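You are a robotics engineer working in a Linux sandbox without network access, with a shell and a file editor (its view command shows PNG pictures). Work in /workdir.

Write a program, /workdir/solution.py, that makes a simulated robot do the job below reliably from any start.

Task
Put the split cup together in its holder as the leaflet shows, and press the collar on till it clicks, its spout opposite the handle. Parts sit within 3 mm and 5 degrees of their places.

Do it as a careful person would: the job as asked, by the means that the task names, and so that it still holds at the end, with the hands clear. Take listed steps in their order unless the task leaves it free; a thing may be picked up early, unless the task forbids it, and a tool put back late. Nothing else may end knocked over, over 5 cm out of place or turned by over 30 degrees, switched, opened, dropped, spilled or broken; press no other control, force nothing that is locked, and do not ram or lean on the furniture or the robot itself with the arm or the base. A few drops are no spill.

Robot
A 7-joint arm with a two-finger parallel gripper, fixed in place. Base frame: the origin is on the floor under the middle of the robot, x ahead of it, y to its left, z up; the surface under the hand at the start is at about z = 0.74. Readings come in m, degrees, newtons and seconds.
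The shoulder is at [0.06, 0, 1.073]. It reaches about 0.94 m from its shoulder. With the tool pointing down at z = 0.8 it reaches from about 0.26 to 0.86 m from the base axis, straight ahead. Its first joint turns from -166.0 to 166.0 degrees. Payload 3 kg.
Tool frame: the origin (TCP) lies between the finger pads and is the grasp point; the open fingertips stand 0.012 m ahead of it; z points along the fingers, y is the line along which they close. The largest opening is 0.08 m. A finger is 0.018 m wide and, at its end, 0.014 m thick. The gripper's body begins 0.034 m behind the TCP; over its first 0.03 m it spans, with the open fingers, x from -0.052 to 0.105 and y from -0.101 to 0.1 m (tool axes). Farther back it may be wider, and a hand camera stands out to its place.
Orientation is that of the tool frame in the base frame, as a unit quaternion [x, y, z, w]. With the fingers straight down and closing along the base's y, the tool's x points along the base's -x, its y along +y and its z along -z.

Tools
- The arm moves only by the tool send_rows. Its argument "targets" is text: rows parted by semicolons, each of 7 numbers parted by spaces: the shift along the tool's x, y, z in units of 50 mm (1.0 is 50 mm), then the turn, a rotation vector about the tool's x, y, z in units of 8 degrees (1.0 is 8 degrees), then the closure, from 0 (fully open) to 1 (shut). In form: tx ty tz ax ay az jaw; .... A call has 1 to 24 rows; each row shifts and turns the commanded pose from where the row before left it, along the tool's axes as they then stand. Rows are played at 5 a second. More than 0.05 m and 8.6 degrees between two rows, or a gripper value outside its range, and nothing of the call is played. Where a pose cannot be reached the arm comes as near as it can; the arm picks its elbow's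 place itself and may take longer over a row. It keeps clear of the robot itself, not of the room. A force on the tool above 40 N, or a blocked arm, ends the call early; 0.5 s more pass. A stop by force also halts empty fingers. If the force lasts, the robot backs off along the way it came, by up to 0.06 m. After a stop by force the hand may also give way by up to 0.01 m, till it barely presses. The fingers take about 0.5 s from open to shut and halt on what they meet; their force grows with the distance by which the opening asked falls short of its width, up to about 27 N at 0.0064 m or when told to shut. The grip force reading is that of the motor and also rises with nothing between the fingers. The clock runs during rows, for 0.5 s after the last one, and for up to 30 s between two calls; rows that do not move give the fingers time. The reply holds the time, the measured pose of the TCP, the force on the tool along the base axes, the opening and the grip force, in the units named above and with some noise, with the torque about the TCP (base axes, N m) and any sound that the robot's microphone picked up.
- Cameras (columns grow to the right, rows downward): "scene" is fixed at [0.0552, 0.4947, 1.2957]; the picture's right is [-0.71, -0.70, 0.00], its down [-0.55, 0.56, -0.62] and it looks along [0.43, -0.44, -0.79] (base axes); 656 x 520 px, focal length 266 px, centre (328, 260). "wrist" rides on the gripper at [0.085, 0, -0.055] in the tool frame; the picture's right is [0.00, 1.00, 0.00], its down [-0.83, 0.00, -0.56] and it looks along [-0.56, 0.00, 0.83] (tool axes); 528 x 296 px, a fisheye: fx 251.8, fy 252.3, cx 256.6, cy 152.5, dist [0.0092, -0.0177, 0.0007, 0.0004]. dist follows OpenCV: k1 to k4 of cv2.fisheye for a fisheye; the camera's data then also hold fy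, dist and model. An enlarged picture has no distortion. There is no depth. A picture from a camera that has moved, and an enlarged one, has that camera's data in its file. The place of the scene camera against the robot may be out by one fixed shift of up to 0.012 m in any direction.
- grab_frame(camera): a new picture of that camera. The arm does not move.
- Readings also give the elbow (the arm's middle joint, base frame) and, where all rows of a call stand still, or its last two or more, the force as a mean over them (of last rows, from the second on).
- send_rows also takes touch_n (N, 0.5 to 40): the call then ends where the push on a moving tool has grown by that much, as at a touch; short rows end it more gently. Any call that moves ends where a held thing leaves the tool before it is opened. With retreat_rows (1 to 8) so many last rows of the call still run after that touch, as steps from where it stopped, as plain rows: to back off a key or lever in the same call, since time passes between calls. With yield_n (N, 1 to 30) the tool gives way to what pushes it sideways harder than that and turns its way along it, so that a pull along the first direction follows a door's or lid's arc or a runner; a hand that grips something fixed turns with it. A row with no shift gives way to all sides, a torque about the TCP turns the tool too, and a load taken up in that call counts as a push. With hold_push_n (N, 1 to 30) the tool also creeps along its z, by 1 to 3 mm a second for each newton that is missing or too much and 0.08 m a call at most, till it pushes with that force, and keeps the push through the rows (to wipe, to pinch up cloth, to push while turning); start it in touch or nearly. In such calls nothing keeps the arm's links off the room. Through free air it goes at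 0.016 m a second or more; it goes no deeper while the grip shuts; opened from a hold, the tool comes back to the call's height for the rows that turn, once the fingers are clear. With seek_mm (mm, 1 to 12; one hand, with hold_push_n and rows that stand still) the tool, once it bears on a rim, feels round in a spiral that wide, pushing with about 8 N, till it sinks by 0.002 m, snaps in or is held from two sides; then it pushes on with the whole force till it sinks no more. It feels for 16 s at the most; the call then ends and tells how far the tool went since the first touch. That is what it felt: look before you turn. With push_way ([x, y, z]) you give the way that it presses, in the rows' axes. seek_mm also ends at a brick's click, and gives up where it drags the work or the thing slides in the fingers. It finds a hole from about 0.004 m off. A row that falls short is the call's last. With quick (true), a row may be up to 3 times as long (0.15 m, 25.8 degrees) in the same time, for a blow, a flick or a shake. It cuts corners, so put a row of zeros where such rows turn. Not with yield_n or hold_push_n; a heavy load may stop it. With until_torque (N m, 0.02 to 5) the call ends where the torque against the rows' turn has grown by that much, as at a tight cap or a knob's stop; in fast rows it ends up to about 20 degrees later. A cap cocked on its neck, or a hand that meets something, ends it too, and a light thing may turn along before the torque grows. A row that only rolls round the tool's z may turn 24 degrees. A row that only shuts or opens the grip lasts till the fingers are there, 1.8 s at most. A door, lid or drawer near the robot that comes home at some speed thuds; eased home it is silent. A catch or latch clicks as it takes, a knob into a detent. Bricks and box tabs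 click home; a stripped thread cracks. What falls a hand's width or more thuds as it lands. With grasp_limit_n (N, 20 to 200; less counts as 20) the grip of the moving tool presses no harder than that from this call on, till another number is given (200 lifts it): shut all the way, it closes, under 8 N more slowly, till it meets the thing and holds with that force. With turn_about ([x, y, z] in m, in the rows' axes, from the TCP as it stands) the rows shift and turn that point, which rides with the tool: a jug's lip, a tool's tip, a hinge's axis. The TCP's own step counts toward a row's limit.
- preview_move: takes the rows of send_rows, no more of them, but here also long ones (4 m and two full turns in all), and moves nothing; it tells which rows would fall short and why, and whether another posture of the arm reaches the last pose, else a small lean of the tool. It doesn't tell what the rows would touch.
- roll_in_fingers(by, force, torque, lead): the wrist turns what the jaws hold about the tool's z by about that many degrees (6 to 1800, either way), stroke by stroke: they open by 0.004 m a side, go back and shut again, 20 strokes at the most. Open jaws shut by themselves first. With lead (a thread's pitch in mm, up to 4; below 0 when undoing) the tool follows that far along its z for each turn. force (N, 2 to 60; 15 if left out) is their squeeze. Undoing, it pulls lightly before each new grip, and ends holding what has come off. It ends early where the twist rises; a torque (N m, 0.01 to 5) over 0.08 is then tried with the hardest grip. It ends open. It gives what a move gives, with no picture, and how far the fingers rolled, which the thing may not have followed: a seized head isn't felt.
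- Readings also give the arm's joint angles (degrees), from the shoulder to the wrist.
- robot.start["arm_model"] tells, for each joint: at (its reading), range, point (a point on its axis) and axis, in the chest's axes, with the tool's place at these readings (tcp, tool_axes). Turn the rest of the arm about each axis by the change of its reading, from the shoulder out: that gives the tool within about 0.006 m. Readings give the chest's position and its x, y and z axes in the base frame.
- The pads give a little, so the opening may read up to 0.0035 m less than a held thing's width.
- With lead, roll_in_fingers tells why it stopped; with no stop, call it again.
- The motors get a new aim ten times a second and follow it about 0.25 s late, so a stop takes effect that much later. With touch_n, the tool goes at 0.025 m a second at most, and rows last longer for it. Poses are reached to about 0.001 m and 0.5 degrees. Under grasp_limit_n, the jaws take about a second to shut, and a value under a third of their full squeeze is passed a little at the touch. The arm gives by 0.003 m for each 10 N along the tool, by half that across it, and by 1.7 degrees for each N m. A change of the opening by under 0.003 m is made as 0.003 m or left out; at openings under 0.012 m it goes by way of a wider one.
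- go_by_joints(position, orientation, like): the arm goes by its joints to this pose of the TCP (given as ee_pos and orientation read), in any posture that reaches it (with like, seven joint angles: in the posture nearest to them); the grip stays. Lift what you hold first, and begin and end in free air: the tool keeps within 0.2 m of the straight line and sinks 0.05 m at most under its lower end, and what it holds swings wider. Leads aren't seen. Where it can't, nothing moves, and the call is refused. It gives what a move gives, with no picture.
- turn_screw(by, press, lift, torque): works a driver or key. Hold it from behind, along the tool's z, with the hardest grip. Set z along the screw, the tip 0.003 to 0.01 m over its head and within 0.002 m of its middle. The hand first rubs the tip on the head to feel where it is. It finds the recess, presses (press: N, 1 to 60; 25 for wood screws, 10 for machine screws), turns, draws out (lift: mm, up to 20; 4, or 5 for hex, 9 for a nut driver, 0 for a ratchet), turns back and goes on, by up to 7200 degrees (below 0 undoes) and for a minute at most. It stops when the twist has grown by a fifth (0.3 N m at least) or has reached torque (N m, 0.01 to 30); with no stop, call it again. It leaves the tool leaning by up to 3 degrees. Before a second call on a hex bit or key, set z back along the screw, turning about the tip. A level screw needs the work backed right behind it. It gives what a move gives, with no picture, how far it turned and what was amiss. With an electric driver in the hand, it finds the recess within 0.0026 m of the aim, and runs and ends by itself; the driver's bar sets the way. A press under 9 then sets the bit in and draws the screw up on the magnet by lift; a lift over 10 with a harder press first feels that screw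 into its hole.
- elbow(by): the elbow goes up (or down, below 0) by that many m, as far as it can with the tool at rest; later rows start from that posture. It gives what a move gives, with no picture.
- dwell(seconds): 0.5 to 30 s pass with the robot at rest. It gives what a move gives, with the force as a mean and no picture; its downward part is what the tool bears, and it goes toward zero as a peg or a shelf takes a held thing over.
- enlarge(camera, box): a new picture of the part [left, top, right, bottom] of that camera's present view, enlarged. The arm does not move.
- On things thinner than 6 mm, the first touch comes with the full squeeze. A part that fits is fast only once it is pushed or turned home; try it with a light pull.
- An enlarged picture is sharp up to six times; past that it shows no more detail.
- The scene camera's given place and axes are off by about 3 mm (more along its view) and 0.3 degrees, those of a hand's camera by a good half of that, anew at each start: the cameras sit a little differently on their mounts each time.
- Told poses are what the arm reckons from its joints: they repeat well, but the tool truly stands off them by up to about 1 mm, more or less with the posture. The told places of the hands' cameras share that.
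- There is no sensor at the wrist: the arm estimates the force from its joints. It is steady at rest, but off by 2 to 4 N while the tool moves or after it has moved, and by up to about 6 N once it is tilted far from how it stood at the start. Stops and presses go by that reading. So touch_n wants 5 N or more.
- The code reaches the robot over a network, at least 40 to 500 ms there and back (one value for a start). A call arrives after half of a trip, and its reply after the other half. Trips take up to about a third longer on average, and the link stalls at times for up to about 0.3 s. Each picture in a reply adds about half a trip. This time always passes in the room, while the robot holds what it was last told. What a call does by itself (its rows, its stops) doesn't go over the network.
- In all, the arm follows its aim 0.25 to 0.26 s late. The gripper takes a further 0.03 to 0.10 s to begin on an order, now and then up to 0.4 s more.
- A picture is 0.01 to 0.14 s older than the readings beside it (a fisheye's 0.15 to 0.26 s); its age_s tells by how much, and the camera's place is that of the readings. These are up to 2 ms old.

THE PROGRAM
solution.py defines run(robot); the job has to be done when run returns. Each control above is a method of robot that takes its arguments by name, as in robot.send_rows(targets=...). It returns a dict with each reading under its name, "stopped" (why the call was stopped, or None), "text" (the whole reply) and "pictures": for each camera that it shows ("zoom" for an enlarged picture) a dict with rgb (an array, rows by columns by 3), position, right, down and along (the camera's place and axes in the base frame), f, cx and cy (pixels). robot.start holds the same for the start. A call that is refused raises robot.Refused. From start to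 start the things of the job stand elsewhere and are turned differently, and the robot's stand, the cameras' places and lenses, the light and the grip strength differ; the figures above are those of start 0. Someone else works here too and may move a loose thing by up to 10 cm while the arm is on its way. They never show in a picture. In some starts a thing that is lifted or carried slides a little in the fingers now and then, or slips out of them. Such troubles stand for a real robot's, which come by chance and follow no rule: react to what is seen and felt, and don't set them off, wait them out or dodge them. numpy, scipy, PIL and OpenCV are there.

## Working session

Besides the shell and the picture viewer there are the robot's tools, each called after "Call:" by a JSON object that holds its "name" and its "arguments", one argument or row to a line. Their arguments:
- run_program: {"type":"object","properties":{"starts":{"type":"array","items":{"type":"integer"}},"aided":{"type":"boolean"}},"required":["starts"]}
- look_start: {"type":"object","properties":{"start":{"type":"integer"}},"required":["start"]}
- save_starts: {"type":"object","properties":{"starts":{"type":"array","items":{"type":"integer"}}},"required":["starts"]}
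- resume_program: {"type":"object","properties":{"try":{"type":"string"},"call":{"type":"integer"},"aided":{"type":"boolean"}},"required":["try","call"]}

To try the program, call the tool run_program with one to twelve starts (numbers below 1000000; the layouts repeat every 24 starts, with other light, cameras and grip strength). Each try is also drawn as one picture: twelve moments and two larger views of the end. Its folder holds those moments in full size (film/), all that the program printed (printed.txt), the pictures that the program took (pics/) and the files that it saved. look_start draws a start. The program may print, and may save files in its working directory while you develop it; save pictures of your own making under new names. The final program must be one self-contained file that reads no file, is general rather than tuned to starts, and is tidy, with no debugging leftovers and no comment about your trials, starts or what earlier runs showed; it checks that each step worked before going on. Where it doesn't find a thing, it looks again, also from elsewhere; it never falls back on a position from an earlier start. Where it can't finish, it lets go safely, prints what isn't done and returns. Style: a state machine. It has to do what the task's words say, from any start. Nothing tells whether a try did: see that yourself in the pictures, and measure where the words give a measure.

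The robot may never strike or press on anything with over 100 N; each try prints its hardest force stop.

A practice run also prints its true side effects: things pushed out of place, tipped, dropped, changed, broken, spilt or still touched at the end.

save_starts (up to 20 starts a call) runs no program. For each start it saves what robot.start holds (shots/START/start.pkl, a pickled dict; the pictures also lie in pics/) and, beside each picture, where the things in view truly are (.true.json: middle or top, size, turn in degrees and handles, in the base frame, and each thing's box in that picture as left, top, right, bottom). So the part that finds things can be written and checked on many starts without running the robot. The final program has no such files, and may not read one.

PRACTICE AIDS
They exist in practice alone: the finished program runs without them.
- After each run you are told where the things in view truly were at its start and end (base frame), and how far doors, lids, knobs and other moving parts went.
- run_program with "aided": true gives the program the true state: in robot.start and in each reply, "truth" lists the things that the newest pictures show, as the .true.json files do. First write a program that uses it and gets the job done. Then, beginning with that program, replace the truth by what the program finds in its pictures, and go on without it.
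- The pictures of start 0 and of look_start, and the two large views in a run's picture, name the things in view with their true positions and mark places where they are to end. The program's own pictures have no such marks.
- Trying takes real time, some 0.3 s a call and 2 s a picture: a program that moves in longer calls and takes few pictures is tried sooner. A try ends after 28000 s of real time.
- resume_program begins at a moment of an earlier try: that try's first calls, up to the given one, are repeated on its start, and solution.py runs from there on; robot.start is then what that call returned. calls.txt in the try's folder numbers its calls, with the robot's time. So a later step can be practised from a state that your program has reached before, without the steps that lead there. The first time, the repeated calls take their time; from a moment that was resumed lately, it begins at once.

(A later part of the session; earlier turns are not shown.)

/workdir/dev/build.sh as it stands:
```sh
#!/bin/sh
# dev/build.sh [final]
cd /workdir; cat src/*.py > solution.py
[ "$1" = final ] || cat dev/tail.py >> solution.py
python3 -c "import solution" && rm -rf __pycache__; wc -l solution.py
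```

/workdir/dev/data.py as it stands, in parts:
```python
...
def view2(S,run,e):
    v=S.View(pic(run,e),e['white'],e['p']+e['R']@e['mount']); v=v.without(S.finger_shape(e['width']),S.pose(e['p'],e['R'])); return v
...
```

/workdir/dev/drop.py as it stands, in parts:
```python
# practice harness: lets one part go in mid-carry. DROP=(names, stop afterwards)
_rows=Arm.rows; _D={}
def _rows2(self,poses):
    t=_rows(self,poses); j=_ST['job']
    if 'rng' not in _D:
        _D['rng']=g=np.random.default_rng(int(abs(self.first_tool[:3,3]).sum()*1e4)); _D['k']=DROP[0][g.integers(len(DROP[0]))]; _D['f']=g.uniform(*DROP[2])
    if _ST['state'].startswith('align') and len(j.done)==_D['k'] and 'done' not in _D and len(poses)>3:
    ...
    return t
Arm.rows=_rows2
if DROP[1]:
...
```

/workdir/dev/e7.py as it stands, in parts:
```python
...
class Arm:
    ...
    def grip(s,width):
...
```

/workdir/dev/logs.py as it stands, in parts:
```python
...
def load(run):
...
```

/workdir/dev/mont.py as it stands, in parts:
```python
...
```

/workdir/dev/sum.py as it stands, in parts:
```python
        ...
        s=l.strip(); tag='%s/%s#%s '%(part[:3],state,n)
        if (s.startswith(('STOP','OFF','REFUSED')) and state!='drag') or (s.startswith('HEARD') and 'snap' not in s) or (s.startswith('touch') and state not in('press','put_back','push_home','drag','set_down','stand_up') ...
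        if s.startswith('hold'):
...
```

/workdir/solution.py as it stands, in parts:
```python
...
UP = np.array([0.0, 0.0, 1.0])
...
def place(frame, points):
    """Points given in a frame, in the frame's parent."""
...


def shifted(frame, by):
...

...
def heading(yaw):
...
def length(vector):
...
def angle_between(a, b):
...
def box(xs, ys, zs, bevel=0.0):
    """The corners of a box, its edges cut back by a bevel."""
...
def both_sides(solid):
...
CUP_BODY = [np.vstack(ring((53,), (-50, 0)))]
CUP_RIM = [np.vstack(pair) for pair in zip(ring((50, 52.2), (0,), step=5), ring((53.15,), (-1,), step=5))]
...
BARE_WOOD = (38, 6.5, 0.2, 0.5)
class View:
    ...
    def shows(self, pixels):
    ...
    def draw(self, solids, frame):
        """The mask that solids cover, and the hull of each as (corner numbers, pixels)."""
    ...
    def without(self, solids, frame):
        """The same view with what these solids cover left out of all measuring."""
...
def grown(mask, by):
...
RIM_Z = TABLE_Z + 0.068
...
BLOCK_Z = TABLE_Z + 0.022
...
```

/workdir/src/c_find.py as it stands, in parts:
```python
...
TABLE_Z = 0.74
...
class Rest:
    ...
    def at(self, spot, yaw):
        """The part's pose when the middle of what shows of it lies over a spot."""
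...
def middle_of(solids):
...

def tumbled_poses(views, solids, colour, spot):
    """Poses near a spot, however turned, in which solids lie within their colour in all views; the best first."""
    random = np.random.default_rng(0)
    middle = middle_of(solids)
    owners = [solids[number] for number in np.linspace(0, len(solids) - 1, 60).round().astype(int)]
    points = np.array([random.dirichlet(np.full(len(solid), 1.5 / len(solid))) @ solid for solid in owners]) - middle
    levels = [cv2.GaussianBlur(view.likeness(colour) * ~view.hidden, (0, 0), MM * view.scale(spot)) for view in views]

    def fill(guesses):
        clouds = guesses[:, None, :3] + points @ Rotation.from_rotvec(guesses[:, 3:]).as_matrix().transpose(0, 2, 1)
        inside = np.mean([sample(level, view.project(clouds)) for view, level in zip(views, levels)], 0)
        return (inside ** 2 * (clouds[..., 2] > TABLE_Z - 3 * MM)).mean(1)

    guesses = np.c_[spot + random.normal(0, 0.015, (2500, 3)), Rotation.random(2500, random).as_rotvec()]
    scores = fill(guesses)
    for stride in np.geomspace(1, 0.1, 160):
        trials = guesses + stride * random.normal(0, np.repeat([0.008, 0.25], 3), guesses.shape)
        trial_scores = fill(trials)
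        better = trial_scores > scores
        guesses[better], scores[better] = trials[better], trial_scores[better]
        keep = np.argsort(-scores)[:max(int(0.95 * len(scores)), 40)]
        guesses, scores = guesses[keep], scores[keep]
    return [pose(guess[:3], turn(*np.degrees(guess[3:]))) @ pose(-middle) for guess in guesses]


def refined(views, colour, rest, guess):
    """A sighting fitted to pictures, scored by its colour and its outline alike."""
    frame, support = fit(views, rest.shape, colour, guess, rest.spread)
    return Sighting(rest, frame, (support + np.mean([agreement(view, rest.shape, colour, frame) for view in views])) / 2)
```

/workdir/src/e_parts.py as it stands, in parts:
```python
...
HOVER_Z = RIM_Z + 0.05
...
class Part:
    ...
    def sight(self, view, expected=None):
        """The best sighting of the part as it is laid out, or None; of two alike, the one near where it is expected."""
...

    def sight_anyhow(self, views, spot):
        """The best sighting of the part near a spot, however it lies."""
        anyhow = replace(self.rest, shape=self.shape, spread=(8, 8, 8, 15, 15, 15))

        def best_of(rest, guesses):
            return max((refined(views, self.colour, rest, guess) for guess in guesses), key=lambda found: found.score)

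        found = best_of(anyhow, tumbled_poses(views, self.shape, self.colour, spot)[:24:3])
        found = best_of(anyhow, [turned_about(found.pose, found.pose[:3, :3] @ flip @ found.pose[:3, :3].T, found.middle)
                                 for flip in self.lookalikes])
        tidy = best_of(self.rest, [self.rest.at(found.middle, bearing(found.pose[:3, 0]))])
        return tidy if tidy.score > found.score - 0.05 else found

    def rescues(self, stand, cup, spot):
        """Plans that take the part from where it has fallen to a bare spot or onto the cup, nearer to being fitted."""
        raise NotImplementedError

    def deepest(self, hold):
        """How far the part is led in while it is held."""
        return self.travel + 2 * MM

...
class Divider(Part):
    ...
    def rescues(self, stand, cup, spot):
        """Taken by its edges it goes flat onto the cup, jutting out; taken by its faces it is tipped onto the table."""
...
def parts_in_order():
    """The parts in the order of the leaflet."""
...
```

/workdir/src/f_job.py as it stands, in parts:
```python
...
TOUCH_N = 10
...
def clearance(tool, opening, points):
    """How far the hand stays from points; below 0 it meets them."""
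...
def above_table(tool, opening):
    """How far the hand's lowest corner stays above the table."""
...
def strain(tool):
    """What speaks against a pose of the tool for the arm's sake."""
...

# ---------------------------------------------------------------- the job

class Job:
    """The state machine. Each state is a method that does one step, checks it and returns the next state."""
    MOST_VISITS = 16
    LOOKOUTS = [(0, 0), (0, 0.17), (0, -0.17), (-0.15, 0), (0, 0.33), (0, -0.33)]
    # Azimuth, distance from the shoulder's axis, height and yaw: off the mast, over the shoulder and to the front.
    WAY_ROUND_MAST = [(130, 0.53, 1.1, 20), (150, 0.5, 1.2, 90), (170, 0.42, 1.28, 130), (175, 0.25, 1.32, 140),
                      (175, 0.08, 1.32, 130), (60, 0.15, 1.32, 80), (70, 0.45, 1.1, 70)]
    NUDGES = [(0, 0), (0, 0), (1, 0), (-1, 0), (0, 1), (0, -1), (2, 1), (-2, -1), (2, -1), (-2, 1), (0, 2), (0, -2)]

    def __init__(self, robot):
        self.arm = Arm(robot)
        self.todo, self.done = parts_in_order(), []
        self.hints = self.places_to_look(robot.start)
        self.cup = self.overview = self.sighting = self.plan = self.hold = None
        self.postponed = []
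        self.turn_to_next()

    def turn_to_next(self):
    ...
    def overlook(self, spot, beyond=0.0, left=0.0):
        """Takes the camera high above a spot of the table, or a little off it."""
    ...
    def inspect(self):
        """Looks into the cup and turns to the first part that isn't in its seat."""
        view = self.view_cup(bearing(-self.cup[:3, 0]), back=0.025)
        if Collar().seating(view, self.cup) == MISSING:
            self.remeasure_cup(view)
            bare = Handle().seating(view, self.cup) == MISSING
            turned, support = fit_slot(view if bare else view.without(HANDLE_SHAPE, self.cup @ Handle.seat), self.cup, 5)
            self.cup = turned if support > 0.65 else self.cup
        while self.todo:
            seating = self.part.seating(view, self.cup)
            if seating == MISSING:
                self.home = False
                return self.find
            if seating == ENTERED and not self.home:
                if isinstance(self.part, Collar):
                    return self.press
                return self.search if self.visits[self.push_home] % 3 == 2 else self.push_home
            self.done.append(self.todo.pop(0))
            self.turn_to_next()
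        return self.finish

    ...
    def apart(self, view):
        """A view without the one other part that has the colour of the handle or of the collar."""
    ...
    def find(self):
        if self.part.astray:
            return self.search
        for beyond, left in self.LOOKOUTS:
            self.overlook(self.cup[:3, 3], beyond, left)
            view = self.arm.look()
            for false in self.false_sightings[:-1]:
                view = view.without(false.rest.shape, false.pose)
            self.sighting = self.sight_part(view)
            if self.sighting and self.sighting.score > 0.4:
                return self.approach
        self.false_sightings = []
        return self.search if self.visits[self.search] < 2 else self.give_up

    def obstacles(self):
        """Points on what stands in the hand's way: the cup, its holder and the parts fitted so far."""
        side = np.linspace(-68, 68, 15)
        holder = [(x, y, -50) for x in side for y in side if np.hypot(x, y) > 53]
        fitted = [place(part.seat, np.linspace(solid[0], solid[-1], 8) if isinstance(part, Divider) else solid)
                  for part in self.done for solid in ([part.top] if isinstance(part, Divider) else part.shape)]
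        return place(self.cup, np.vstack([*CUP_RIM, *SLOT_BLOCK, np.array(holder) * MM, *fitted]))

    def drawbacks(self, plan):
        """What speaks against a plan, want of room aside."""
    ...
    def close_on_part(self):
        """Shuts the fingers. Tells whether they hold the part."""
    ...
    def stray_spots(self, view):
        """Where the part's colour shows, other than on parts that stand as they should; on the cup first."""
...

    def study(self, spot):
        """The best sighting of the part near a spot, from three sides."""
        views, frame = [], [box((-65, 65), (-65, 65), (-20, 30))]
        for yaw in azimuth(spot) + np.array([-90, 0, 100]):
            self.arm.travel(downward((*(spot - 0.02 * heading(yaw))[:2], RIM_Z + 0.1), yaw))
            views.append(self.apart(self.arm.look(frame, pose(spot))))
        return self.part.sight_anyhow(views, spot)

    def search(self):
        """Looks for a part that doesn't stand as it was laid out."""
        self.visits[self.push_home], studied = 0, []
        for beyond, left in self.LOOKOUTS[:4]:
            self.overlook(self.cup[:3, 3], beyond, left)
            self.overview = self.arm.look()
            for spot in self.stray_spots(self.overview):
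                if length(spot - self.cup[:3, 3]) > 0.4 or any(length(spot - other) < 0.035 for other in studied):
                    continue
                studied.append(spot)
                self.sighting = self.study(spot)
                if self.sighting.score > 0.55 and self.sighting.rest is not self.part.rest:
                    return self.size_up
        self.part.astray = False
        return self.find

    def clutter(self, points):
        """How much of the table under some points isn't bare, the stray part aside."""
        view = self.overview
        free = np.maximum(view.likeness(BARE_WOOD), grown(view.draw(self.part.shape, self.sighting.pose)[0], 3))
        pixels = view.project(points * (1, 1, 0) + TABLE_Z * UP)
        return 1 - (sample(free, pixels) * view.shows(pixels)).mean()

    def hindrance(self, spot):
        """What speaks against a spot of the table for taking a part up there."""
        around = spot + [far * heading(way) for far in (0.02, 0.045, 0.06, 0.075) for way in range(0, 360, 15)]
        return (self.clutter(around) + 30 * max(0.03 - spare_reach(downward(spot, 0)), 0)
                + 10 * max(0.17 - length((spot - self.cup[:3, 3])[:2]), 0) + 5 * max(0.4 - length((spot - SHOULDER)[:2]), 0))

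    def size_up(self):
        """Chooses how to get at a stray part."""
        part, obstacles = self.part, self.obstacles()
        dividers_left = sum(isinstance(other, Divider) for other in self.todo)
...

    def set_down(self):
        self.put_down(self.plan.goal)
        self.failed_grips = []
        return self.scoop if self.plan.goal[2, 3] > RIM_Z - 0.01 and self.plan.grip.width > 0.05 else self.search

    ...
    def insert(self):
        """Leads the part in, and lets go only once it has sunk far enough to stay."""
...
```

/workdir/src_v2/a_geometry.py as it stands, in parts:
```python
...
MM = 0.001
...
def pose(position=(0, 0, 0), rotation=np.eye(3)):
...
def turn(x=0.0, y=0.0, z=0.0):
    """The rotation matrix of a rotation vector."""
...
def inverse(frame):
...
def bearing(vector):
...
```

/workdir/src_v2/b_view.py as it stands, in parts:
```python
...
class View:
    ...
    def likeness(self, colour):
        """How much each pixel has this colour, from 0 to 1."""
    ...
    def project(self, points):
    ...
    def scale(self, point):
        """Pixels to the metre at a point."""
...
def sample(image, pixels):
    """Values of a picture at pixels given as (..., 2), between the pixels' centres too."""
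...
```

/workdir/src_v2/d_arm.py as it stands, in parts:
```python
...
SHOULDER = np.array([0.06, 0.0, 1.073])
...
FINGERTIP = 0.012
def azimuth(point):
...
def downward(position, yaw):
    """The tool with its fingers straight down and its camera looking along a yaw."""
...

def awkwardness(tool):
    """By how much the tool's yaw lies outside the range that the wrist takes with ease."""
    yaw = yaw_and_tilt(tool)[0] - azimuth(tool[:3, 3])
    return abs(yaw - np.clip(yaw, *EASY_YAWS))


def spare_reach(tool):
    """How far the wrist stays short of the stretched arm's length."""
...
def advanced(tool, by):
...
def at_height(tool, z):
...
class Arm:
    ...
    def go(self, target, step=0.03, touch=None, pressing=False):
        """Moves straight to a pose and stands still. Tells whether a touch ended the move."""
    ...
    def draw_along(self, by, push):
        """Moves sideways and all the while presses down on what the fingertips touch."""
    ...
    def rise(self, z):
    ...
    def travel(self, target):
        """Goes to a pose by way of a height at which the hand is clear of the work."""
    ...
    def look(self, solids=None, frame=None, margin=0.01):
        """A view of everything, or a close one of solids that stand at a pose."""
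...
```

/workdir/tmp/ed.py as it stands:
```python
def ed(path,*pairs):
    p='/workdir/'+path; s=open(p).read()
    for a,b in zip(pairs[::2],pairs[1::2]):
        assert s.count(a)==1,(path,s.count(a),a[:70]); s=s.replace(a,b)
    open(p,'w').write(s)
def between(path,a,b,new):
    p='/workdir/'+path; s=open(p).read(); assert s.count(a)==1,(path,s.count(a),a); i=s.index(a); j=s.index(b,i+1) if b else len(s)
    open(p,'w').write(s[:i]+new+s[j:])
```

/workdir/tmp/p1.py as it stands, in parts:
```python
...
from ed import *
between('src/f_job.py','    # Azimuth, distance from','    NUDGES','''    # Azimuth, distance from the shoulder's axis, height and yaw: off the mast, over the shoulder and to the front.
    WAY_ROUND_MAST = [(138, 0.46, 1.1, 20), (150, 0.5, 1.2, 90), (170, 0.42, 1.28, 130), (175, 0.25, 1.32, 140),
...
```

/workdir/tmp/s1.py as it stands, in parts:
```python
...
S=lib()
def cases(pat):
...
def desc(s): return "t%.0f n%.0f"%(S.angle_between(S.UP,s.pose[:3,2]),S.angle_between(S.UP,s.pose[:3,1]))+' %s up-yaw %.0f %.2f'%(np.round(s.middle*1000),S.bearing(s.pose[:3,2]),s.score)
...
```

View /workdir/tmp/a.png

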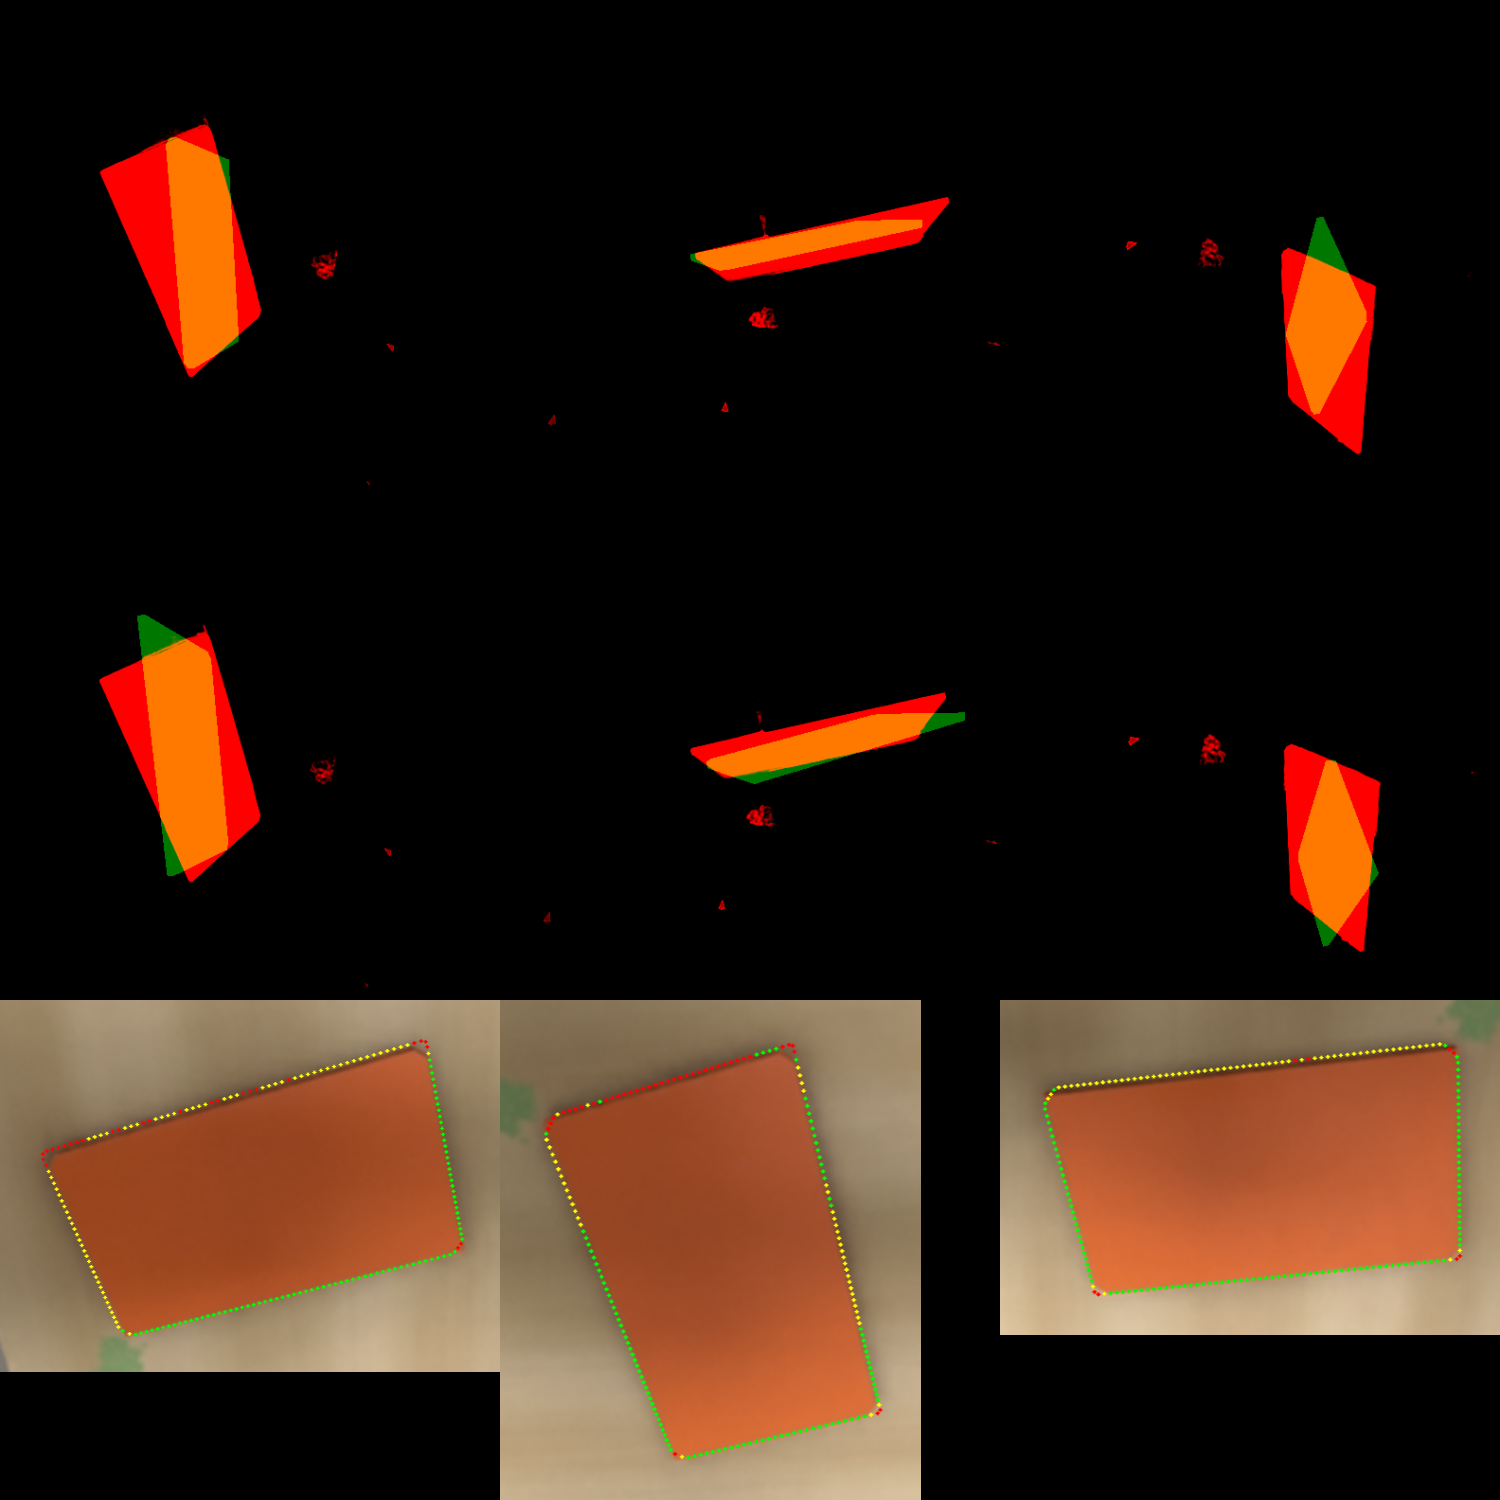

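```bash
cd /workdir; python3 - <<'E'
import sys; sys.path.insert(0,'tmp')
from ed import *
between('src/c_find.py','def tumbled_poses','def refined','''def tumbled_poses(views, solids, colour, spot):
    """Poses near a spot, however turned, in which solids cover much of their colour and little else; the best first."""
    random = np.random.default_rng(0)
    middle = middle_of(solids)
    owners = [solids[number] for number in np.linspace(0, len(solids) - 1, 60).round().astype(int)]
    points = np.array([random.dirichlet(np.full(len(solid), 1.5 / len(solid))) @ solid for solid in owners]) - middle
    levels = [cv2.GaussianBlur(view.likeness(colour) * ~view.hidden, (0, 0), MM * view.scale(spot)) for view in views]

    def merit(guesses):
        clouds = guesses[:, None, :3] + points @ Rotation.from_rotvec(guesses[:, 3:]).as_matrix().transpose(0, 2, 1)
        fills, areas = [], []
        for view, level in zip(views, levels):
            pixels = view.project(clouds)
            scatter = pixels - pixels.mean(1, keepdims=True)
            fills.append(sample(level, pixels) * (clouds[..., 2] > TABLE_Z - 3 * MM))
            areas.append(np.sqrt(abs(np.linalg.det(scatter.transpose(0, 2, 1) @ scatter))))
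        return (np.mean(fills, 0) ** 2).mean(1) * np.mean(np.mean(fills, 2) * areas, 0) ** 0.5

    guesses = np.c_[spot + random.normal(0, 0.02, (2500, 3)), Rotation.random(2500, random).as_rotvec()]
    scores = merit(guesses)
    for stride in np.geomspace(1, 0.1, 240):
        trials = guesses + stride * random.normal(0, np.repeat([0.008, 0.25], 3), guesses.shape)
        trial_scores = merit(trials)
        better = trial_scores > scores
        guesses[better], scores[better] = trials[better], trial_scores[better]
        keep = np.argsort(-scores)[:max(int(0.97 * len(scores)), 40)]
        guesses, scores = guesses[keep], scores[keep]
    return [pose(guess[:3], turn(*np.degrees(guess[3:]))) @ pose(-middle) for guess in guesses]


''')
between('src/e_parts.py','    def sight_anyhow','    def rescues','''    def sight_anyhow(self, views, spot):
        """The best sighting of the part near a spot, however it lies."""
        anyhow = replace(self.rest, shape=self.shape, spread=(8, 8, 8, 15, 15, 15))

        def best_of(guesses):
            sightings = [refined(views, self.colour, anyhow, guess) for guess in guesses]
            return max(sightings, key=lambda one: sum(refined([view], self.colour, anyhow, one.pose).score for view in views))

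        found = best_of(tumbled_poses(views, self.shape, self.colour, spot)[:24:3])
        middle = pose(middle_of(self.shape))
        found = best_of([found.pose @ middle @ pose(rotation=flip) @ inverse(middle) for flip in self.lookalikes])
        tidy = refined(views, self.colour, self.rest, self.rest.at(found.middle, bearing(found.pose[:3, 0])))
        return tidy if tidy.score > found.score - 0.05 else found

''')
E
python3 tmp/s1.py '043_*'; python3 tmp/s2.py
```

```text
043_start0 43 long divider t38 n52 [389. 480. 783.] up-yaw -135 0.83 | flip 0.79 2.3s
043_start0 64 long divider t38 n53 [390. 480. 783.] up-yaw -135 0.83 | flip 0.78 2.2s
043_start0 91 long divider t90 n180 [421. 205. 741.] up-yaw -74 0.91 | flip 0.87 2.2s
043_start0 215 long divider t90 n180 [422. 205. 741.] up-yaw -74 0.96 | flip 0.92 2.2s
043_start0 232 long divider t90 n0 [413. 238. 741.] up-yaw -73 0.96 | flip 0.91 2.1s
043_start2 70 medium divider t92 n18 [544. 433. 755.] up-yaw -19 0.91 | flip 0.87 2.2s
043_start2 161 medium divider t92 n18 [544. 430. 755.] up-yaw -18 0.94 | flip 0.90 2.2s
043_start3 43 long divider t37 n53 [459. 594. 782.] up-yaw -112 0.96 | flip 0.90 2.3s
043_start3 75 long divider t37 n53 [459. 594. 782.] up-yaw -112 0.93 | flip 0.89 2.3s
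043_start6 43 long divider t75 n16 [581. 509. 751.] up-yaw -32 0.93 | flip 0.90 2.3s
043_start6 166 long divider t75 n15 [581. 509. 751.] up-yaw -32 0.91 | flip 0.87 2.3s
043_start6 184 long divider t75 n16 [581. 509. 752.] up-yaw -32 0.91 | flip 0.87 2.3s
043_start6 201 long divider t91 n1 [499. 412. 741.] up-yaw -34 0.94 | flip 0.90 2.2s
043_start6 219 long divider t92 n2 [499. 412. 741.] up-yaw -34 0.93 | flip 0.90 2.3s
043_start6 234 long divider t91 n1 [513. 377. 742.] up-yaw -34 0.89 | flip 0.89 2.3s
[0.5  0.6  0.76]
   t138 n48 [461. 597. 781.] up-yaw 66 0.72 -> t143 n53 [459. 594. 783.] up-yaw 68 0.90
   t140 n50 [460. 597. 781.] up-yaw 65 0.72 -> t143 n53 [459. 594. 783.] up-yaw 68 0.90
   t139 n49 [460. 597. 780.] up-yaw 67 0.67 -> t143 n53 [459. 594. 783.] up-yaw 68 0.90
   t139 n49 [460. 598. 781.] up-yaw 65 0.63 -> t143 n53 [459. 594. 783.] up-yaw 68 0.90
   t139 n49 [461. 598. 780.] up-yaw 64 0.61 -> t143 n53 [459. 594. 783.] up-yaw 68 0.90
   t139 n49 [460. 598. 779.] up-yaw 70 0.63 -> t143 n53 [459. 594. 783.] up-yaw 68 0.90
   t139 n49 [461. 597. 783.] up-yaw 66 0.72 -> t143 n53 [459. 594. 783.] up-yaw 68 0.90
   t139 n49 [460. 597. 780.] up-yaw 74 0.72 -> t143 n53 [459. 594. 783.] up-yaw 68 0.90
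[0.5  0.61 0.76]
   t140 n50 [460. 597. 781.] up-yaw 67 0.73 -> t143 n53 [460. 594. 782.] up-yaw 68 0.89
   t138 n48 [460. 597. 781.] up-yaw 67 0.65 -> t143 n53 [460. 594. 782.] up-yaw 68 0.89
   t140 n50 [460. 596. 781.] up-yaw 65 0.80 -> t143 n53 [460. 594. 782.] up-yaw 68 0.89
   t140 n50 [460. 597. 780.] up-yaw 67 0.71 -> t143 n53 [460. 594. 782.] up-yaw 68 0.89
   t138 n48 [460. 597. 781.] up-yaw 64 0.65 -> t143 n53 [460. 594. 782.] up-yaw 68 0.89
   t139 n49 [460. 597. 779.] up-yaw 64 0.60 -> t143 n53 [460. 594. 782.] up-yaw 68 0.89
   t140 n50 [460. 597. 781.] up-yaw 70 0.67 -> t143 n53 [460. 594. 782.] up-yaw 68 0.89
   t137 n47 [460. 597. 778.] up-yaw 67 0.63 -> t143 n53 [460. 594. 782.] up-yaw 68 0.89
[np.float64(0.961), np.float64(0.899)]
[np.float64(0.975), np.float64(0.922)]
[np.float64(0.945), np.float64(0.934)]
```

```bash
cd /workdir; sed -n '/OFF DROP/,$p' runs/043_start0/out.txt | grep -A3 "^salvage\|^size_up" | head -50; sed -n 184,192p runs/043_start0/calls.txt | cut -c1-250; grep -h -B3 -A1 "limit at 40" runs/0{36,37,38,39,40,41,42}_*/out.txt | cut -c1-200 | head -70
```

```text
size_up long divider #39 t60
   plan [0.0, 0.0, 57.0] w 0.003 tilt 38.0 goal [417.0, 209.0, 741.0]
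salvage long divider #39 t60
   touch [-0.6, -0.6, -19.1] [0.0, -1.4, 4.5]
back_off long divider #43 t72
find long divider #46 t76
--
size_up long divider #55 t92
   plan [-38.0, 0.0, 57.0] w 0.003 tilt 38.0 goal [417.0, 209.0, 741.0]
salvage long divider #55 t92
set_down long divider #60 t107
search long divider #67 t123
   sight t90 n0 [421.0, 205.0, 741.0] 16.0 0.91
size_up long divider #76 t139
   plan [-38.0, 0.0, 57.0] w 0.003 tilt 38.0 goal [417.0, 209.0, 741.0]
find medium divider #76 t139
   sight t1 n89 [330.0, 477.0, 783.0] 128.0 0.86
--
size_up long divider #186 t304
   plan [0.0, 10.0, 29.0] w 0.058 tilt 0.0 goal [455.0, 358.0, 810.0]
salvage long divider #186 t304
   STOP stopped in row 1: the force on the tool passed its limit at 40 N (the readings are from after the stop); the commanded pose is now the measured one [0.4225, 0.206, 0.7547] [0.4, 0.5, 2.9]
recover long divider #190 t318
inspect long divider #191 t320
--
size_up long divider #201 t338
   plan [-20.0, 10.0, 29.0] w 0.058 tilt 0.0 goal [454.0, 358.0, 810.0]
salvage long divider #201 t338
   touch [-0.2, 0.1, -1.0] [-0.8, 1.0, -0.7]
set_down long divider #207 t355
scoop long divider #214 t366
184 299.8 s enlarge
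185 303.8 s send_rows
186 303.9 s enlarge
187 308.2 s send_rows
188 313.7 s send_rows
189 316.6 s send_rows
190 317.8 s send_rows
191 319.6 s send_rows
192 322.3 s send_rows
   sight upright [323.0, 690.0, 752.0] 166.0 0.94
   grip [-19.0, 52.0, 24.0] -160.0 lean 0.1
grasp collar #170 t256
   STOP stopped in row 1: the force on the tool passed its limit at 40 N (the readings are from after the stop); the commanded pose is now the measured one [0.3247, 0.6351, 0.764] [0.8, -0.3, 1.8]
recover collar #173 t263
--
size_up medium divider #251 t564
grasp medium divider #251 t564
pinch medium divider #253 t578
   STOP stopped in row 1: the force on the tool passed its limit at 40 N (the readings are from after the stop); the commanded pose is now the measured one [0.2018, 0.6386, 0.7527] [0.6, -0.7, -1.6]
recover medium divider #254 t578
--
size_up medium divider #285 t656
grasp medium divider #285 t656
pinch medium divider #287 t669
   STOP stopped in row 1: the force on the tool passed its limit at 40 N (the readings are from after the stop); the commanded pose is now the measured one [0.2615, 0.6254, 0.7527] [0.4, 0.5, -0.3]
recover medium divider #288 t670
--
size_up medium divider #295 t687
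grasp medium divider #295 t687
pinch medium divider #297 t700
   STOP stopped in row 1: the force on the tool passed its limit at 40 N (the readings are from after the stop); the commanded pose is now the measured one [0.2623, 0.6253, 0.7527] [1.0, 0.0, -2.1]
recover medium divider #298 t701
--
size_up long divider #186 t375
grasp long divider #186 t375
pinch long divider #188 t388
   STOP stopped in row 1: the force on the tool passed its limit at 40 N (the readings are from after the stop); the commanded pose is now the measured one [0.2069, 0.5696, 0.7522] [0.8, -1.6, 3.6]
recover long divider #189 t390
--
size_up medium divider #147 t278
grasp medium divider #147 t278
pinch medium divider #149 t292
   STOP stopped in row 1: the force on the tool passed its limit at 40 N (the readings are from after the stop); the commanded pose is now the measured one [0.1785, 0.5269, 0.7545] [1.8, -2.3, 6.6]
recover medium divider #150 t293
--
   grip [0.0, 10.0, 29.0] -0.0 lean 0.7
size_up medium divider #177 t366
grasp medium divider #177 t366
   STOP stopped in row 21: the force on the tool passed its limit at 40 N (the readings are from after the stop); the commanded pose is now the measured one [0.1797, 0.4955, 0.752] [-0.4, -0.4, 1.3]
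recover medium divider #179 t380
--
   hold [-0.6, -1.6, 0.0, -0.0, -0.0, -0.3] w 0.0562 sup 1.0 ov 29.0
set_down long divider #176 t324
scoop long divider #183 t335
   STOP stopped in row 1: the force on the tool passed its limit at 40 N (the readings are from after the stop); the commanded pose is now the measured one [0.2432, 0.6547, 0.8329] [-2.2, 6.8, 12.7]
recover long divider #187 t345
--
   grip [0.0, 10.0, 29.0] 180.0 lean 0.4
size_up short divider #529 t967
grasp short divider #529 t967
   STOP stopped in row 21: the force on the tool passed its limit at 40 N (the readings are from after the stop); the commanded pose is now the measured one [0.2568, 0.6084, 0.7525] [1.0, -2.1, 0.5]
recover short divider #531 t979
```

```bash
cd /workdir; ls tmp/*.png | head -40; ls pics | head; grep -l leaflet -r dev | head
```

```text
tmp/a.png
tmp/b.png
tmp/collar.png
tmp/cup.png
tmp/handle.png
tmp/scene0.png
tmp/scene1.png
tmp/scene2.png
tmp/scene3.png
tmp/wrist0.png
tmp/wrist1.png
```

```bash
cd /workdir; ls runs | head -12; ls runs/001*/pics | head -30; python3 - <<'E'
import cv2,glob
im=cv2.imread('runs/043_start3/pics/000_scene.png'); print(im.shape)
E
python3 dev/logs.py 2 800 "runs/043_start3:survey#0,find#0,find#2,find#3"
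```

```text
002_start1
004_start2
005_start0
006_start0
007_start0
008_start0
009_start0
010_start0
011_start1
011_start2
011_start3
012_start1
(520, 656, 3)ls: cannot access 'runs/001*/pics': No such file or directory
```

View /workdir/tmp/a.png

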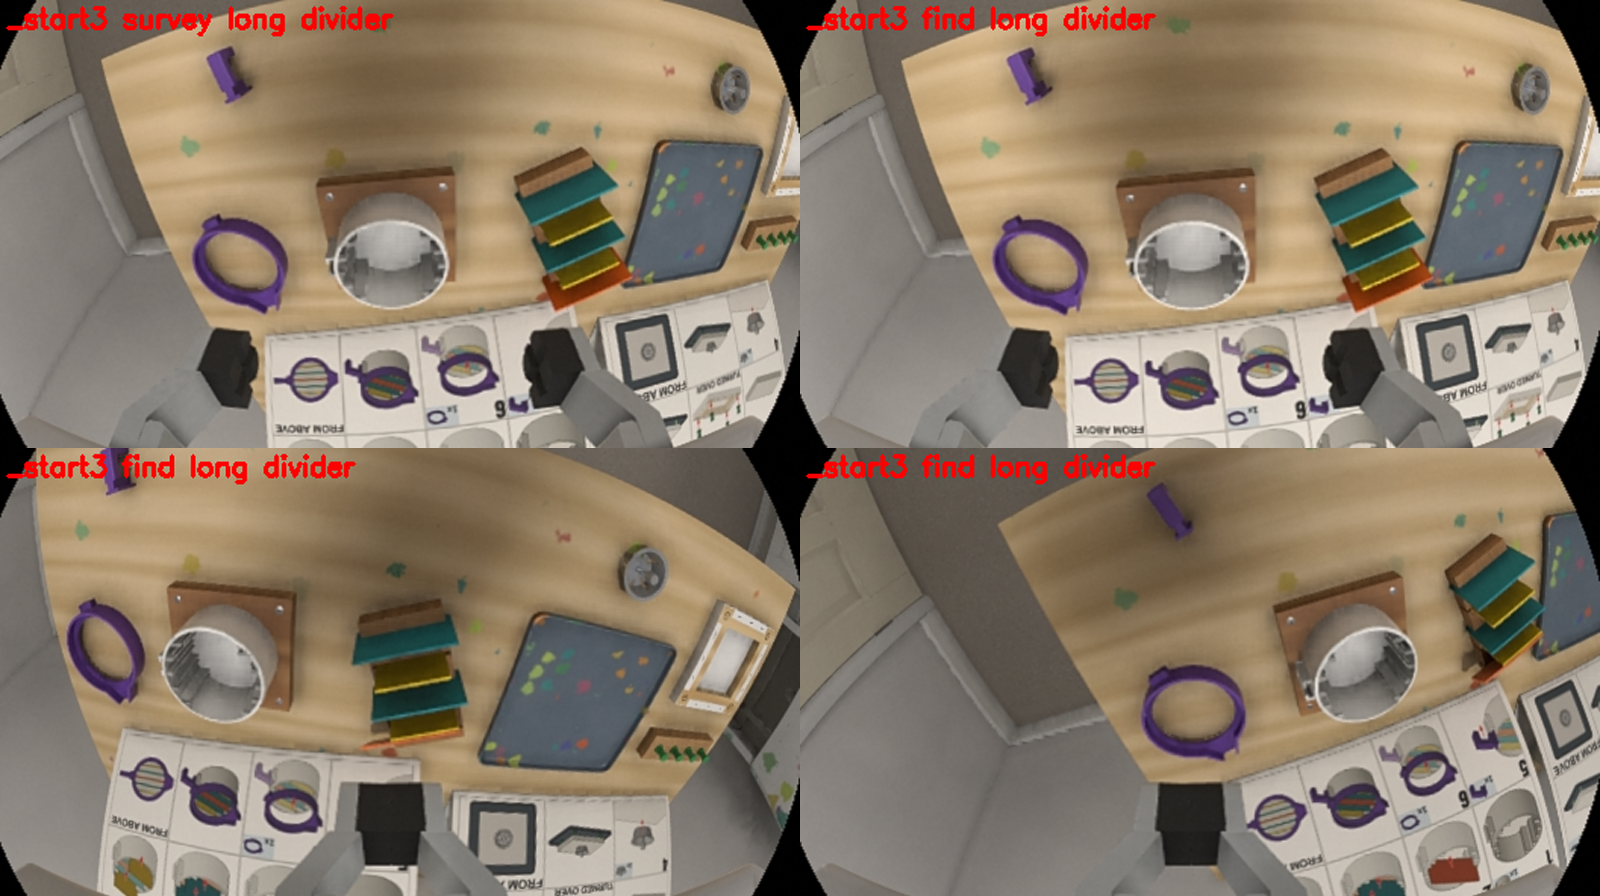

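```bash
cd /workdir; python3 - <<'E'
import sys; sys.path.insert(0,'tmp')
from ed import *
ed('src/e_parts.py','''    def deepest(self, hold):
        """How far the part is led''','''    def marks(self):
        """Points on the part that the hand has to stay clear of."""
        return np.vstack(self.shape)

    def deepest(self, hold):
        """How far the part is led''',
'''    def deepest(self, hold):
        return self.height - self.overlap''','''    def marks(self):
        half = self.size / 2
        return np.array([(x, 0, z) for x in np.linspace(-half, half, 11) for z in np.linspace(0, 58, 7)]) * MM

    def deepest(self, hold):
        return self.height - self.overlap''')
between('src/f_job.py','# ---------------------------------------------------------------- the job','class Job','''class Surroundings:
    """What lies around a stray part: points on known things, and views of the table, the first from high above."""

    def __init__(self, obstacles, views, stray, cup):
        self.obstacles, self.views, self.middle, self.cup = obstacles, views, stray.middle, cup[:3, 3]
        self.free = np.maximum(views[0].likeness(BARE_WOOD), grown(views[0].draw(stray.rest.shape, stray.pose)[0], 3))

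    def clutter(self, points):
        """How much of the table under some points isn't bare, the stray part aside."""
        pixels = self.views[0].project(points * (1, 1, 0) + TABLE_Z * UP)
        return 1 - (sample(self.free, pixels) * self.views[0].shows(pixels)).mean()

    def crowding(self, tool, opening):
        """How much of the fingers' place no view shows as free air, with bare table behind it."""
        gap = opening / 2 / MM
        points = place(tool, np.vstack(both_sides(box((-8, 8), (gap + 2, gap + 13), (-8, 0, 8)))))
        seen = [sample(view.likeness(BARE_WOOD), view.project(points)) * view.shows(view.project(points)) for view in self.views]
        return 1 - np.max(seen, 0).mean()

    def room(self, plan):
        """How far the hand stays from known things and from the table, at both ends of a plan."""
        tools, opening = (plan.stand @ plan.grip.pose, shifted(plan.goal @ plan.grip.pose, 3 * MM * UP)), plan.grip.opening
        return min(min(clearance(tool, opening, self.obstacles), above_table(tool, opening)) for tool in tools)

    def hindrance(self, spot):
        """What speaks against a spot of the table for taking a part up there."""
        around = spot + [far * heading(way) for far in (0.02, 0.045, 0.06, 0.075) for way in range(0, 360, 15)]
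        tall = self.obstacles[self.obstacles[:, 2] > BLOCK_Z + 0.015]
        return (self.clutter(around) + 30 * max(0.03 - spare_reach(downward(spot, 0)), 0)
                + 10 * max(0.115 - np.hypot(*(tall - spot).T[:2]).min(), 0) + 5 * max(0.4 - length((spot - SHOULDER)[:2]), 0))

    def bare_spot(self):
        spots = [self.cup + far * heading(way) - 0.05 * UP for far in (0.18, 0.23) for way in range(0, 360, 10)]
        return min(spots, key=self.hindrance)

    def way_out(self, face):
        """For drawing a plate, given by points of its face, onto bare table: the shut hand's pose on it, and the shift."""
        def way_cost(by):
            return self.hindrance(self.middle + by) + length(by) * (0.5 + 50 * self.clutter(face + np.linspace(0, by, 12)[:, None]))

        def tool_cost(tool):
            way = [shifted(tool, shift * share) for share in (0, 0.25, 0.5, 1)]
            return (max(strain(step) + 400 * max(0.01 - clearance(step, 0, self.obstacles), 0) for step in way)
                    + 40 * length(tool[:3, 3] - self.middle) + 60 * tool[2, 3] + tilt_of(tool) / 20)

        shift = min((far * heading(way) for way in range(0, 360, 10) for far in np.arange(0.04, 0.2, 0.02)), key=way_cost)
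        tools = [advanced(downward(tip, yaw) @ pose(rotation=turn(y=lean)), -FINGERTIP)
                 for tip in (self.middle + face[::4]) / 2 for yaw in range(0, 360, 20) for lean in (0, 12)]
        return min(tools, key=tool_cost), shift


# ---------------------------------------------------------------- the job

''')
ed('src/d_arm.py','''def awkwardness(tool):''','''def tilt_of(tool):
    return angle_between(tool[:3, 2], -UP)


def awkwardness(tool):''')
between('src/f_job.py','        fitted = [place(part.seat','        return place(self.cup, np.vstack([*CUP_RIM','''        fitted = [place(part.seat, part.marks()) for part in self.done]
''')
ed('src/f_job.py','self.cup = self.overview = self.sighting','self.cup = self.around = self.sighting',
'        return self.search if self.visits[self.search] < 2 else self.give_up\n','        return self.search\n')
between('src/f_job.py','    def study(self','    def set_down','''    def study(self, spot):
        """Close views of a spot from three sides."""
        views, frame = [], [box((-65, 65), (-65, 65), (-20, 30))]
        for yaw in azimuth(spot) + np.array([-90, 0, 100]):
            self.arm.travel(downward((*(spot - 0.02 * heading(yaw))[:2], RIM_Z + 0.1), yaw))
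            views.append(self.apart(self.arm.look(frame, pose(spot))))
        return views

    def loose_parts(self, view):
        """Points on the parts that wait for their turn."""
        view, points = view.without(CUP_BODY, self.cup).without(self.part.shape, self.sighting.pose), []
        for other in self.todo[:0:-1]:
            found = other.sight(view)
            if found and found.score > 0.55:
                points.append(place(found.upright, other.marks()))
                view = view.without([other.top] if isinstance(other, Divider) else other.shape, found.pose)
        return points

    def search(self):
        """Looks for a part that doesn't stand as it was laid out."""
        self.visits[self.push_home], studied = 0, []
        for beyond, left in self.LOOKOUTS[:4]:
            self.overlook(self.cup[:3, 3], beyond, left)
            overview = self.arm.look()
            for spot in self.stray_spots(overview):
                if length(spot - self.cup[:3, 3]) > 0.4 or any(length(spot - other) < 0.035 for other in studied):
                    continue
                studied.append(spot)
                views = self.study(spot)
                self.sighting = self.part.sight_anyhow(views, spot)
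                self.part.astray = self.sighting.score > 0.55 and self.sighting.rest is not self.part.rest
                if self.part.astray:
                    obstacles = np.vstack([self.obstacles(), *self.loose_parts(overview)])
                    self.around = Surroundings(obstacles, [overview, *views], self.sighting, self.cup)
                    return self.size_up
        self.part.astray = False
        return self.find

    def size_up(self):
        """Chooses how to get at a stray part."""
        part, around = self.part, self.around

        def cost(plan):
            tool = plan.stand @ plan.grip.pose
            return (self.drawbacks(plan) + tilt_of(tool) / 20 + 10 * around.crowding(tool, plan.grip.opening)
                    + 1500 * max(-2 * MM - around.room(plan), 0))

        self.plan = min(part.rescues(self.sighting.pose, self.cup, around.bare_spot()), key=cost)
        hemmed_in = around.room(self.plan) < -3.5 * MM or len(self.failed_grips) > (2 if self.plan.grip.width < 0.01 else 0)
        if not (hemmed_in and isinstance(part, Divider)):
            return self.salvage
        standing = sum(isinstance(other, Divider) and not other.astray for other in self.todo)
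        if standing and self.sighting.middle[2] < BLOCK_Z + 0.01:
            # It can only be got at once the dividers that still stand in the block are out of the hand's way.
            self.todo.insert(standing, self.todo.pop(0))
            self.turn_to_next()
            return self.find
        return self.drag

    def drag(self):
        """Presses on a divider that lies propped or hemmed in, and draws it out onto bare table."""
        arm, face = self.arm, place(self.sighting.pose, self.part.marks())
        tool, shift = self.around.way_out(face)
        arm.opening = 0
        arm.travel(at_height(tool, RIM_Z + 0.08))
        arm.go(at_height(tool, face[:, 2].max() + 0.02))
        arm.go(at_height(tool, TABLE_Z + FINGERTIP), step=0.005, touch=7, pressing=True)
        arm.draw_along(shift, push=7)
        arm.rise(HOVER_Z)
        self.failed_grips = []
        return self.search

    def salvage(self):
        """Grips a stray part as it lies, with the fingertips just off what it lies on."""
        arm, tool = self.arm, self.plan.tool
        arm.opening = self.plan.grip.opening
        arm.travel(at_height(advanced(tool, -0.04), RIM_Z + 0.1))
        arm.go(advanced(tool, -0.04), step=0.01, touch=TOUCH_N)
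        if arm.go(advanced(tool, 4 * MM), step=0.004, touch=7, pressing=True):
            arm.go(advanced(arm.aim, -0.5 * MM))
        if (tool[:3, 3] - arm.tool[:3, 3]) @ tool[:3, 2] > 4.5 * MM or not self.close_on_part():
            return self.back_off
        arm.go(advanced(arm.aim, -0.03), step=0.006)
        return self.set_down

''')
ed('src/f_job.py','        self.postponed = []\n','')
E
sed -i "s/'drag','set_down','stand_up')/'drag','set_down','stand_up')/" dev/sum.py
dev/build.sh && (echo "DROP=([0,1,2,3,4],False,(0.05,0.95))"; cat dev/drop.py) >> solution.py
cat > tmp/s3.py <<'E'
import sys; sys.path.insert(0,'tmp')
from s1 import *
import time
for run,es,sp,part in list(cases('043_start[036]'))[::3]:
    L=load(run); ov=[e for e in L if e['n']<es[0]['n'] and e['cam']=='wrist'][-1]
    V=[view2(S,run,e) for e in es]; O=view2(S,run,ov)
    j=S.Job.__new__(S.Job); j.todo=S.parts_in_order(); j.done=[]; j.cup=es[0]['cup']; j.failed_grips=[]; j.arm=type('A',(),dict(tool=S.pose(es[-1]['p'],es[-1]['R'])))
    t=time.time(); j.sighting=part.sight_anyhow(V,sp); t1=time.time(); lp=j.loose_parts(O); t2=time.time()
    print(run,desc(j.sighting),[np.round(p.mean(0)*1000).tolist() for p in lp])
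    j.around=S.Surroundings(np.vstack([j.obstacles(),*lp]),[O,*V],j.sighting,j.cup); r=j.size_up(); p=j.plan; t3=time.time()
    print('  ',r.__name__,np.round(p.grip.pose[:3,3]*1000),p.grip.width,'tilt',round(S.tilt_of(p.tool)),'room',round(j.around.room(p)*1000,1),'crowd',round(j.around.crowding(p.tool,p.grip.opening),2),np.round(p.goal[:3,3]*1000))
    j.around.way_out(S.place(j.sighting.pose,part.marks())); print('   times',np.round([t1-t,t2-t1,t3-t2,time.time()-t3],1))
E
python3 tmp/s3.py
```

```text
1569 solution.py
runs/043_start0 t38 n52 [389. 480. 783.] up-yaw -135 0.83 [[595.0, 284.0, 750.0], [500.0, 246.0, 759.0], [303.0, 460.0, 775.0], [303.0, 459.0, 775.0], [278.0, 439.0, 775.0], [329.0, 479.0, 775.0]]
   salvage [38.  0. 57.] 0.003 tilt 38 room -2.7 crowd 0.09 [417. 209. 741.]
   times [2.3 1.4 0.2 1.3]
runs/043_start0 t90 n180 [422. 205. 741.] up-yaw -74 0.96 [[595.0, 285.0, 750.0], [501.0, 246.0, 759.0]]
   salvage [ 0. 10. 29.] 0.058 tilt 0 room -0.4 crowd 0.0 [455. 358. 810.]
   times [2.3 0.8 0.1 1.2]
runs/043_start3 t37 n53 [459. 594. 782.] up-yaw -112 0.93 [[703.0, 305.0, 750.0], [517.0, 196.0, 759.0], [414.0, 532.0, 775.0], [414.0, 534.0, 775.0], [402.0, 499.0, 775.0], [401.0, 498.0, 775.0]]
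   drag [-44.   0.  55.] 0.003 tilt 46 room -9.6 crowd 0.09 [364. 376. 762.]
   times [2.4 1.3 0.2 1.3]
runs/043_start6 t75 n16 [581. 509. 752.] up-yaw -32 0.91 [[798.0, 318.0, 750.0], [740.0, 203.0, 759.0]]
   salvage [-20.  10.  29.] 0.058 tilt 16 room -2.3 crowd 0.6 [666. 430. 810.]
   times [2.3 1.  0.2 1.2]
runs/043_start6 t91 n1 [513. 377. 742.] up-yaw -34 0.89 [[798.0, 318.0, 750.0], [739.0, 203.0, 759.0]]
   salvage [ 0. 10. 29.] 0.058 tilt 1 room -0.8 crowd 0.0 [666. 430. 810.]
   times [2.3 0.9 0.2 1.2]
```

```bash
cd /workdir; python3 - <<'E'
import sys; sys.path.insert(0,'tmp')
from ed import *
between('src/f_job.py','    def loose_parts','    def search','''    def loose_parts(self, overview):
        """Points on the parts that wait for their turn."""
        overview = overview.without(CUP_BODY, self.cup)
        views, points = {self.part.colour: overview.without(self.part.shape, self.sighting.pose)}, []
        for other in reversed(self.todo[1:]):
            view = views.get(other.colour, overview)
            found = other.sight(view)
            if found and found.score > 0.45:
                points.append(place(found.upright, other.marks()))
                views[other.colour] = view.without(other.shape, found.pose)
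        return points

''')
E
python3 tmp/s3.py
```

```text
runs/043_start0 t38 n52 [389. 480. 783.] up-yaw -135 0.83 [[595.0, 284.0, 750.0], [500.0, 246.0, 759.0], [303.0, 460.0, 775.0], [354.0, 500.0, 775.0], [278.0, 439.0, 775.0], [330.0, 478.0, 775.0]]
   salvage [38.  0. 57.] 0.003 tilt 38 room -2.7 crowd 0.09 [417. 209. 741.]
   times [2.4 1.4 0.2 1.3]
runs/043_start0 t90 n180 [422. 205. 741.] up-yaw -74 0.96 [[595.0, 285.0, 750.0], [501.0, 246.0, 759.0]]
   salvage [ 0. 10. 29.] 0.058 tilt 0 room -0.4 crowd 0.0 [455. 358. 810.]
   times [2.4 0.9 0.2 1.2]
runs/043_start3 t37 n53 [459. 594. 782.] up-yaw -112 0.93 [[703.0, 305.0, 750.0], [517.0, 196.0, 759.0], [414.0, 532.0, 775.0], [438.0, 589.0, 775.0], [402.0, 499.0, 775.0], [426.0, 560.0, 775.0]]
   drag [-44.   0.  55.] 0.003 tilt 46 room -9.6 crowd 0.09 [364. 376. 762.]
   times [2.5 1.4 0.2 1.3]
runs/043_start6 t75 n16 [581. 509. 752.] up-yaw -32 0.91 [[798.0, 318.0, 750.0], [740.0, 203.0, 759.0]]
   salvage [-20.  10.  29.] 0.058 tilt 16 room -2.3 crowd 0.6 [666. 430. 810.]
   times [2.3 1.  0.2 1.2]
runs/043_start6 t91 n1 [513. 377. 742.] up-yaw -34 0.89 [[798.0, 318.0, 750.0], [739.0, 203.0, 759.0]]
   salvage [ 0. 10. 29.] 0.058 tilt 1 room -0.8 crowd 0.0 [666. 430. 810.]
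   times [2.4 0.9 0.2 1.2]
```

```bash
cd /workdir; dev/build.sh && (echo "DROP=([0,1,2,3,4],False,(0.05,0.95))"; cat dev/drop.py) >> solution.py
```

```text
1571 solution.py
```

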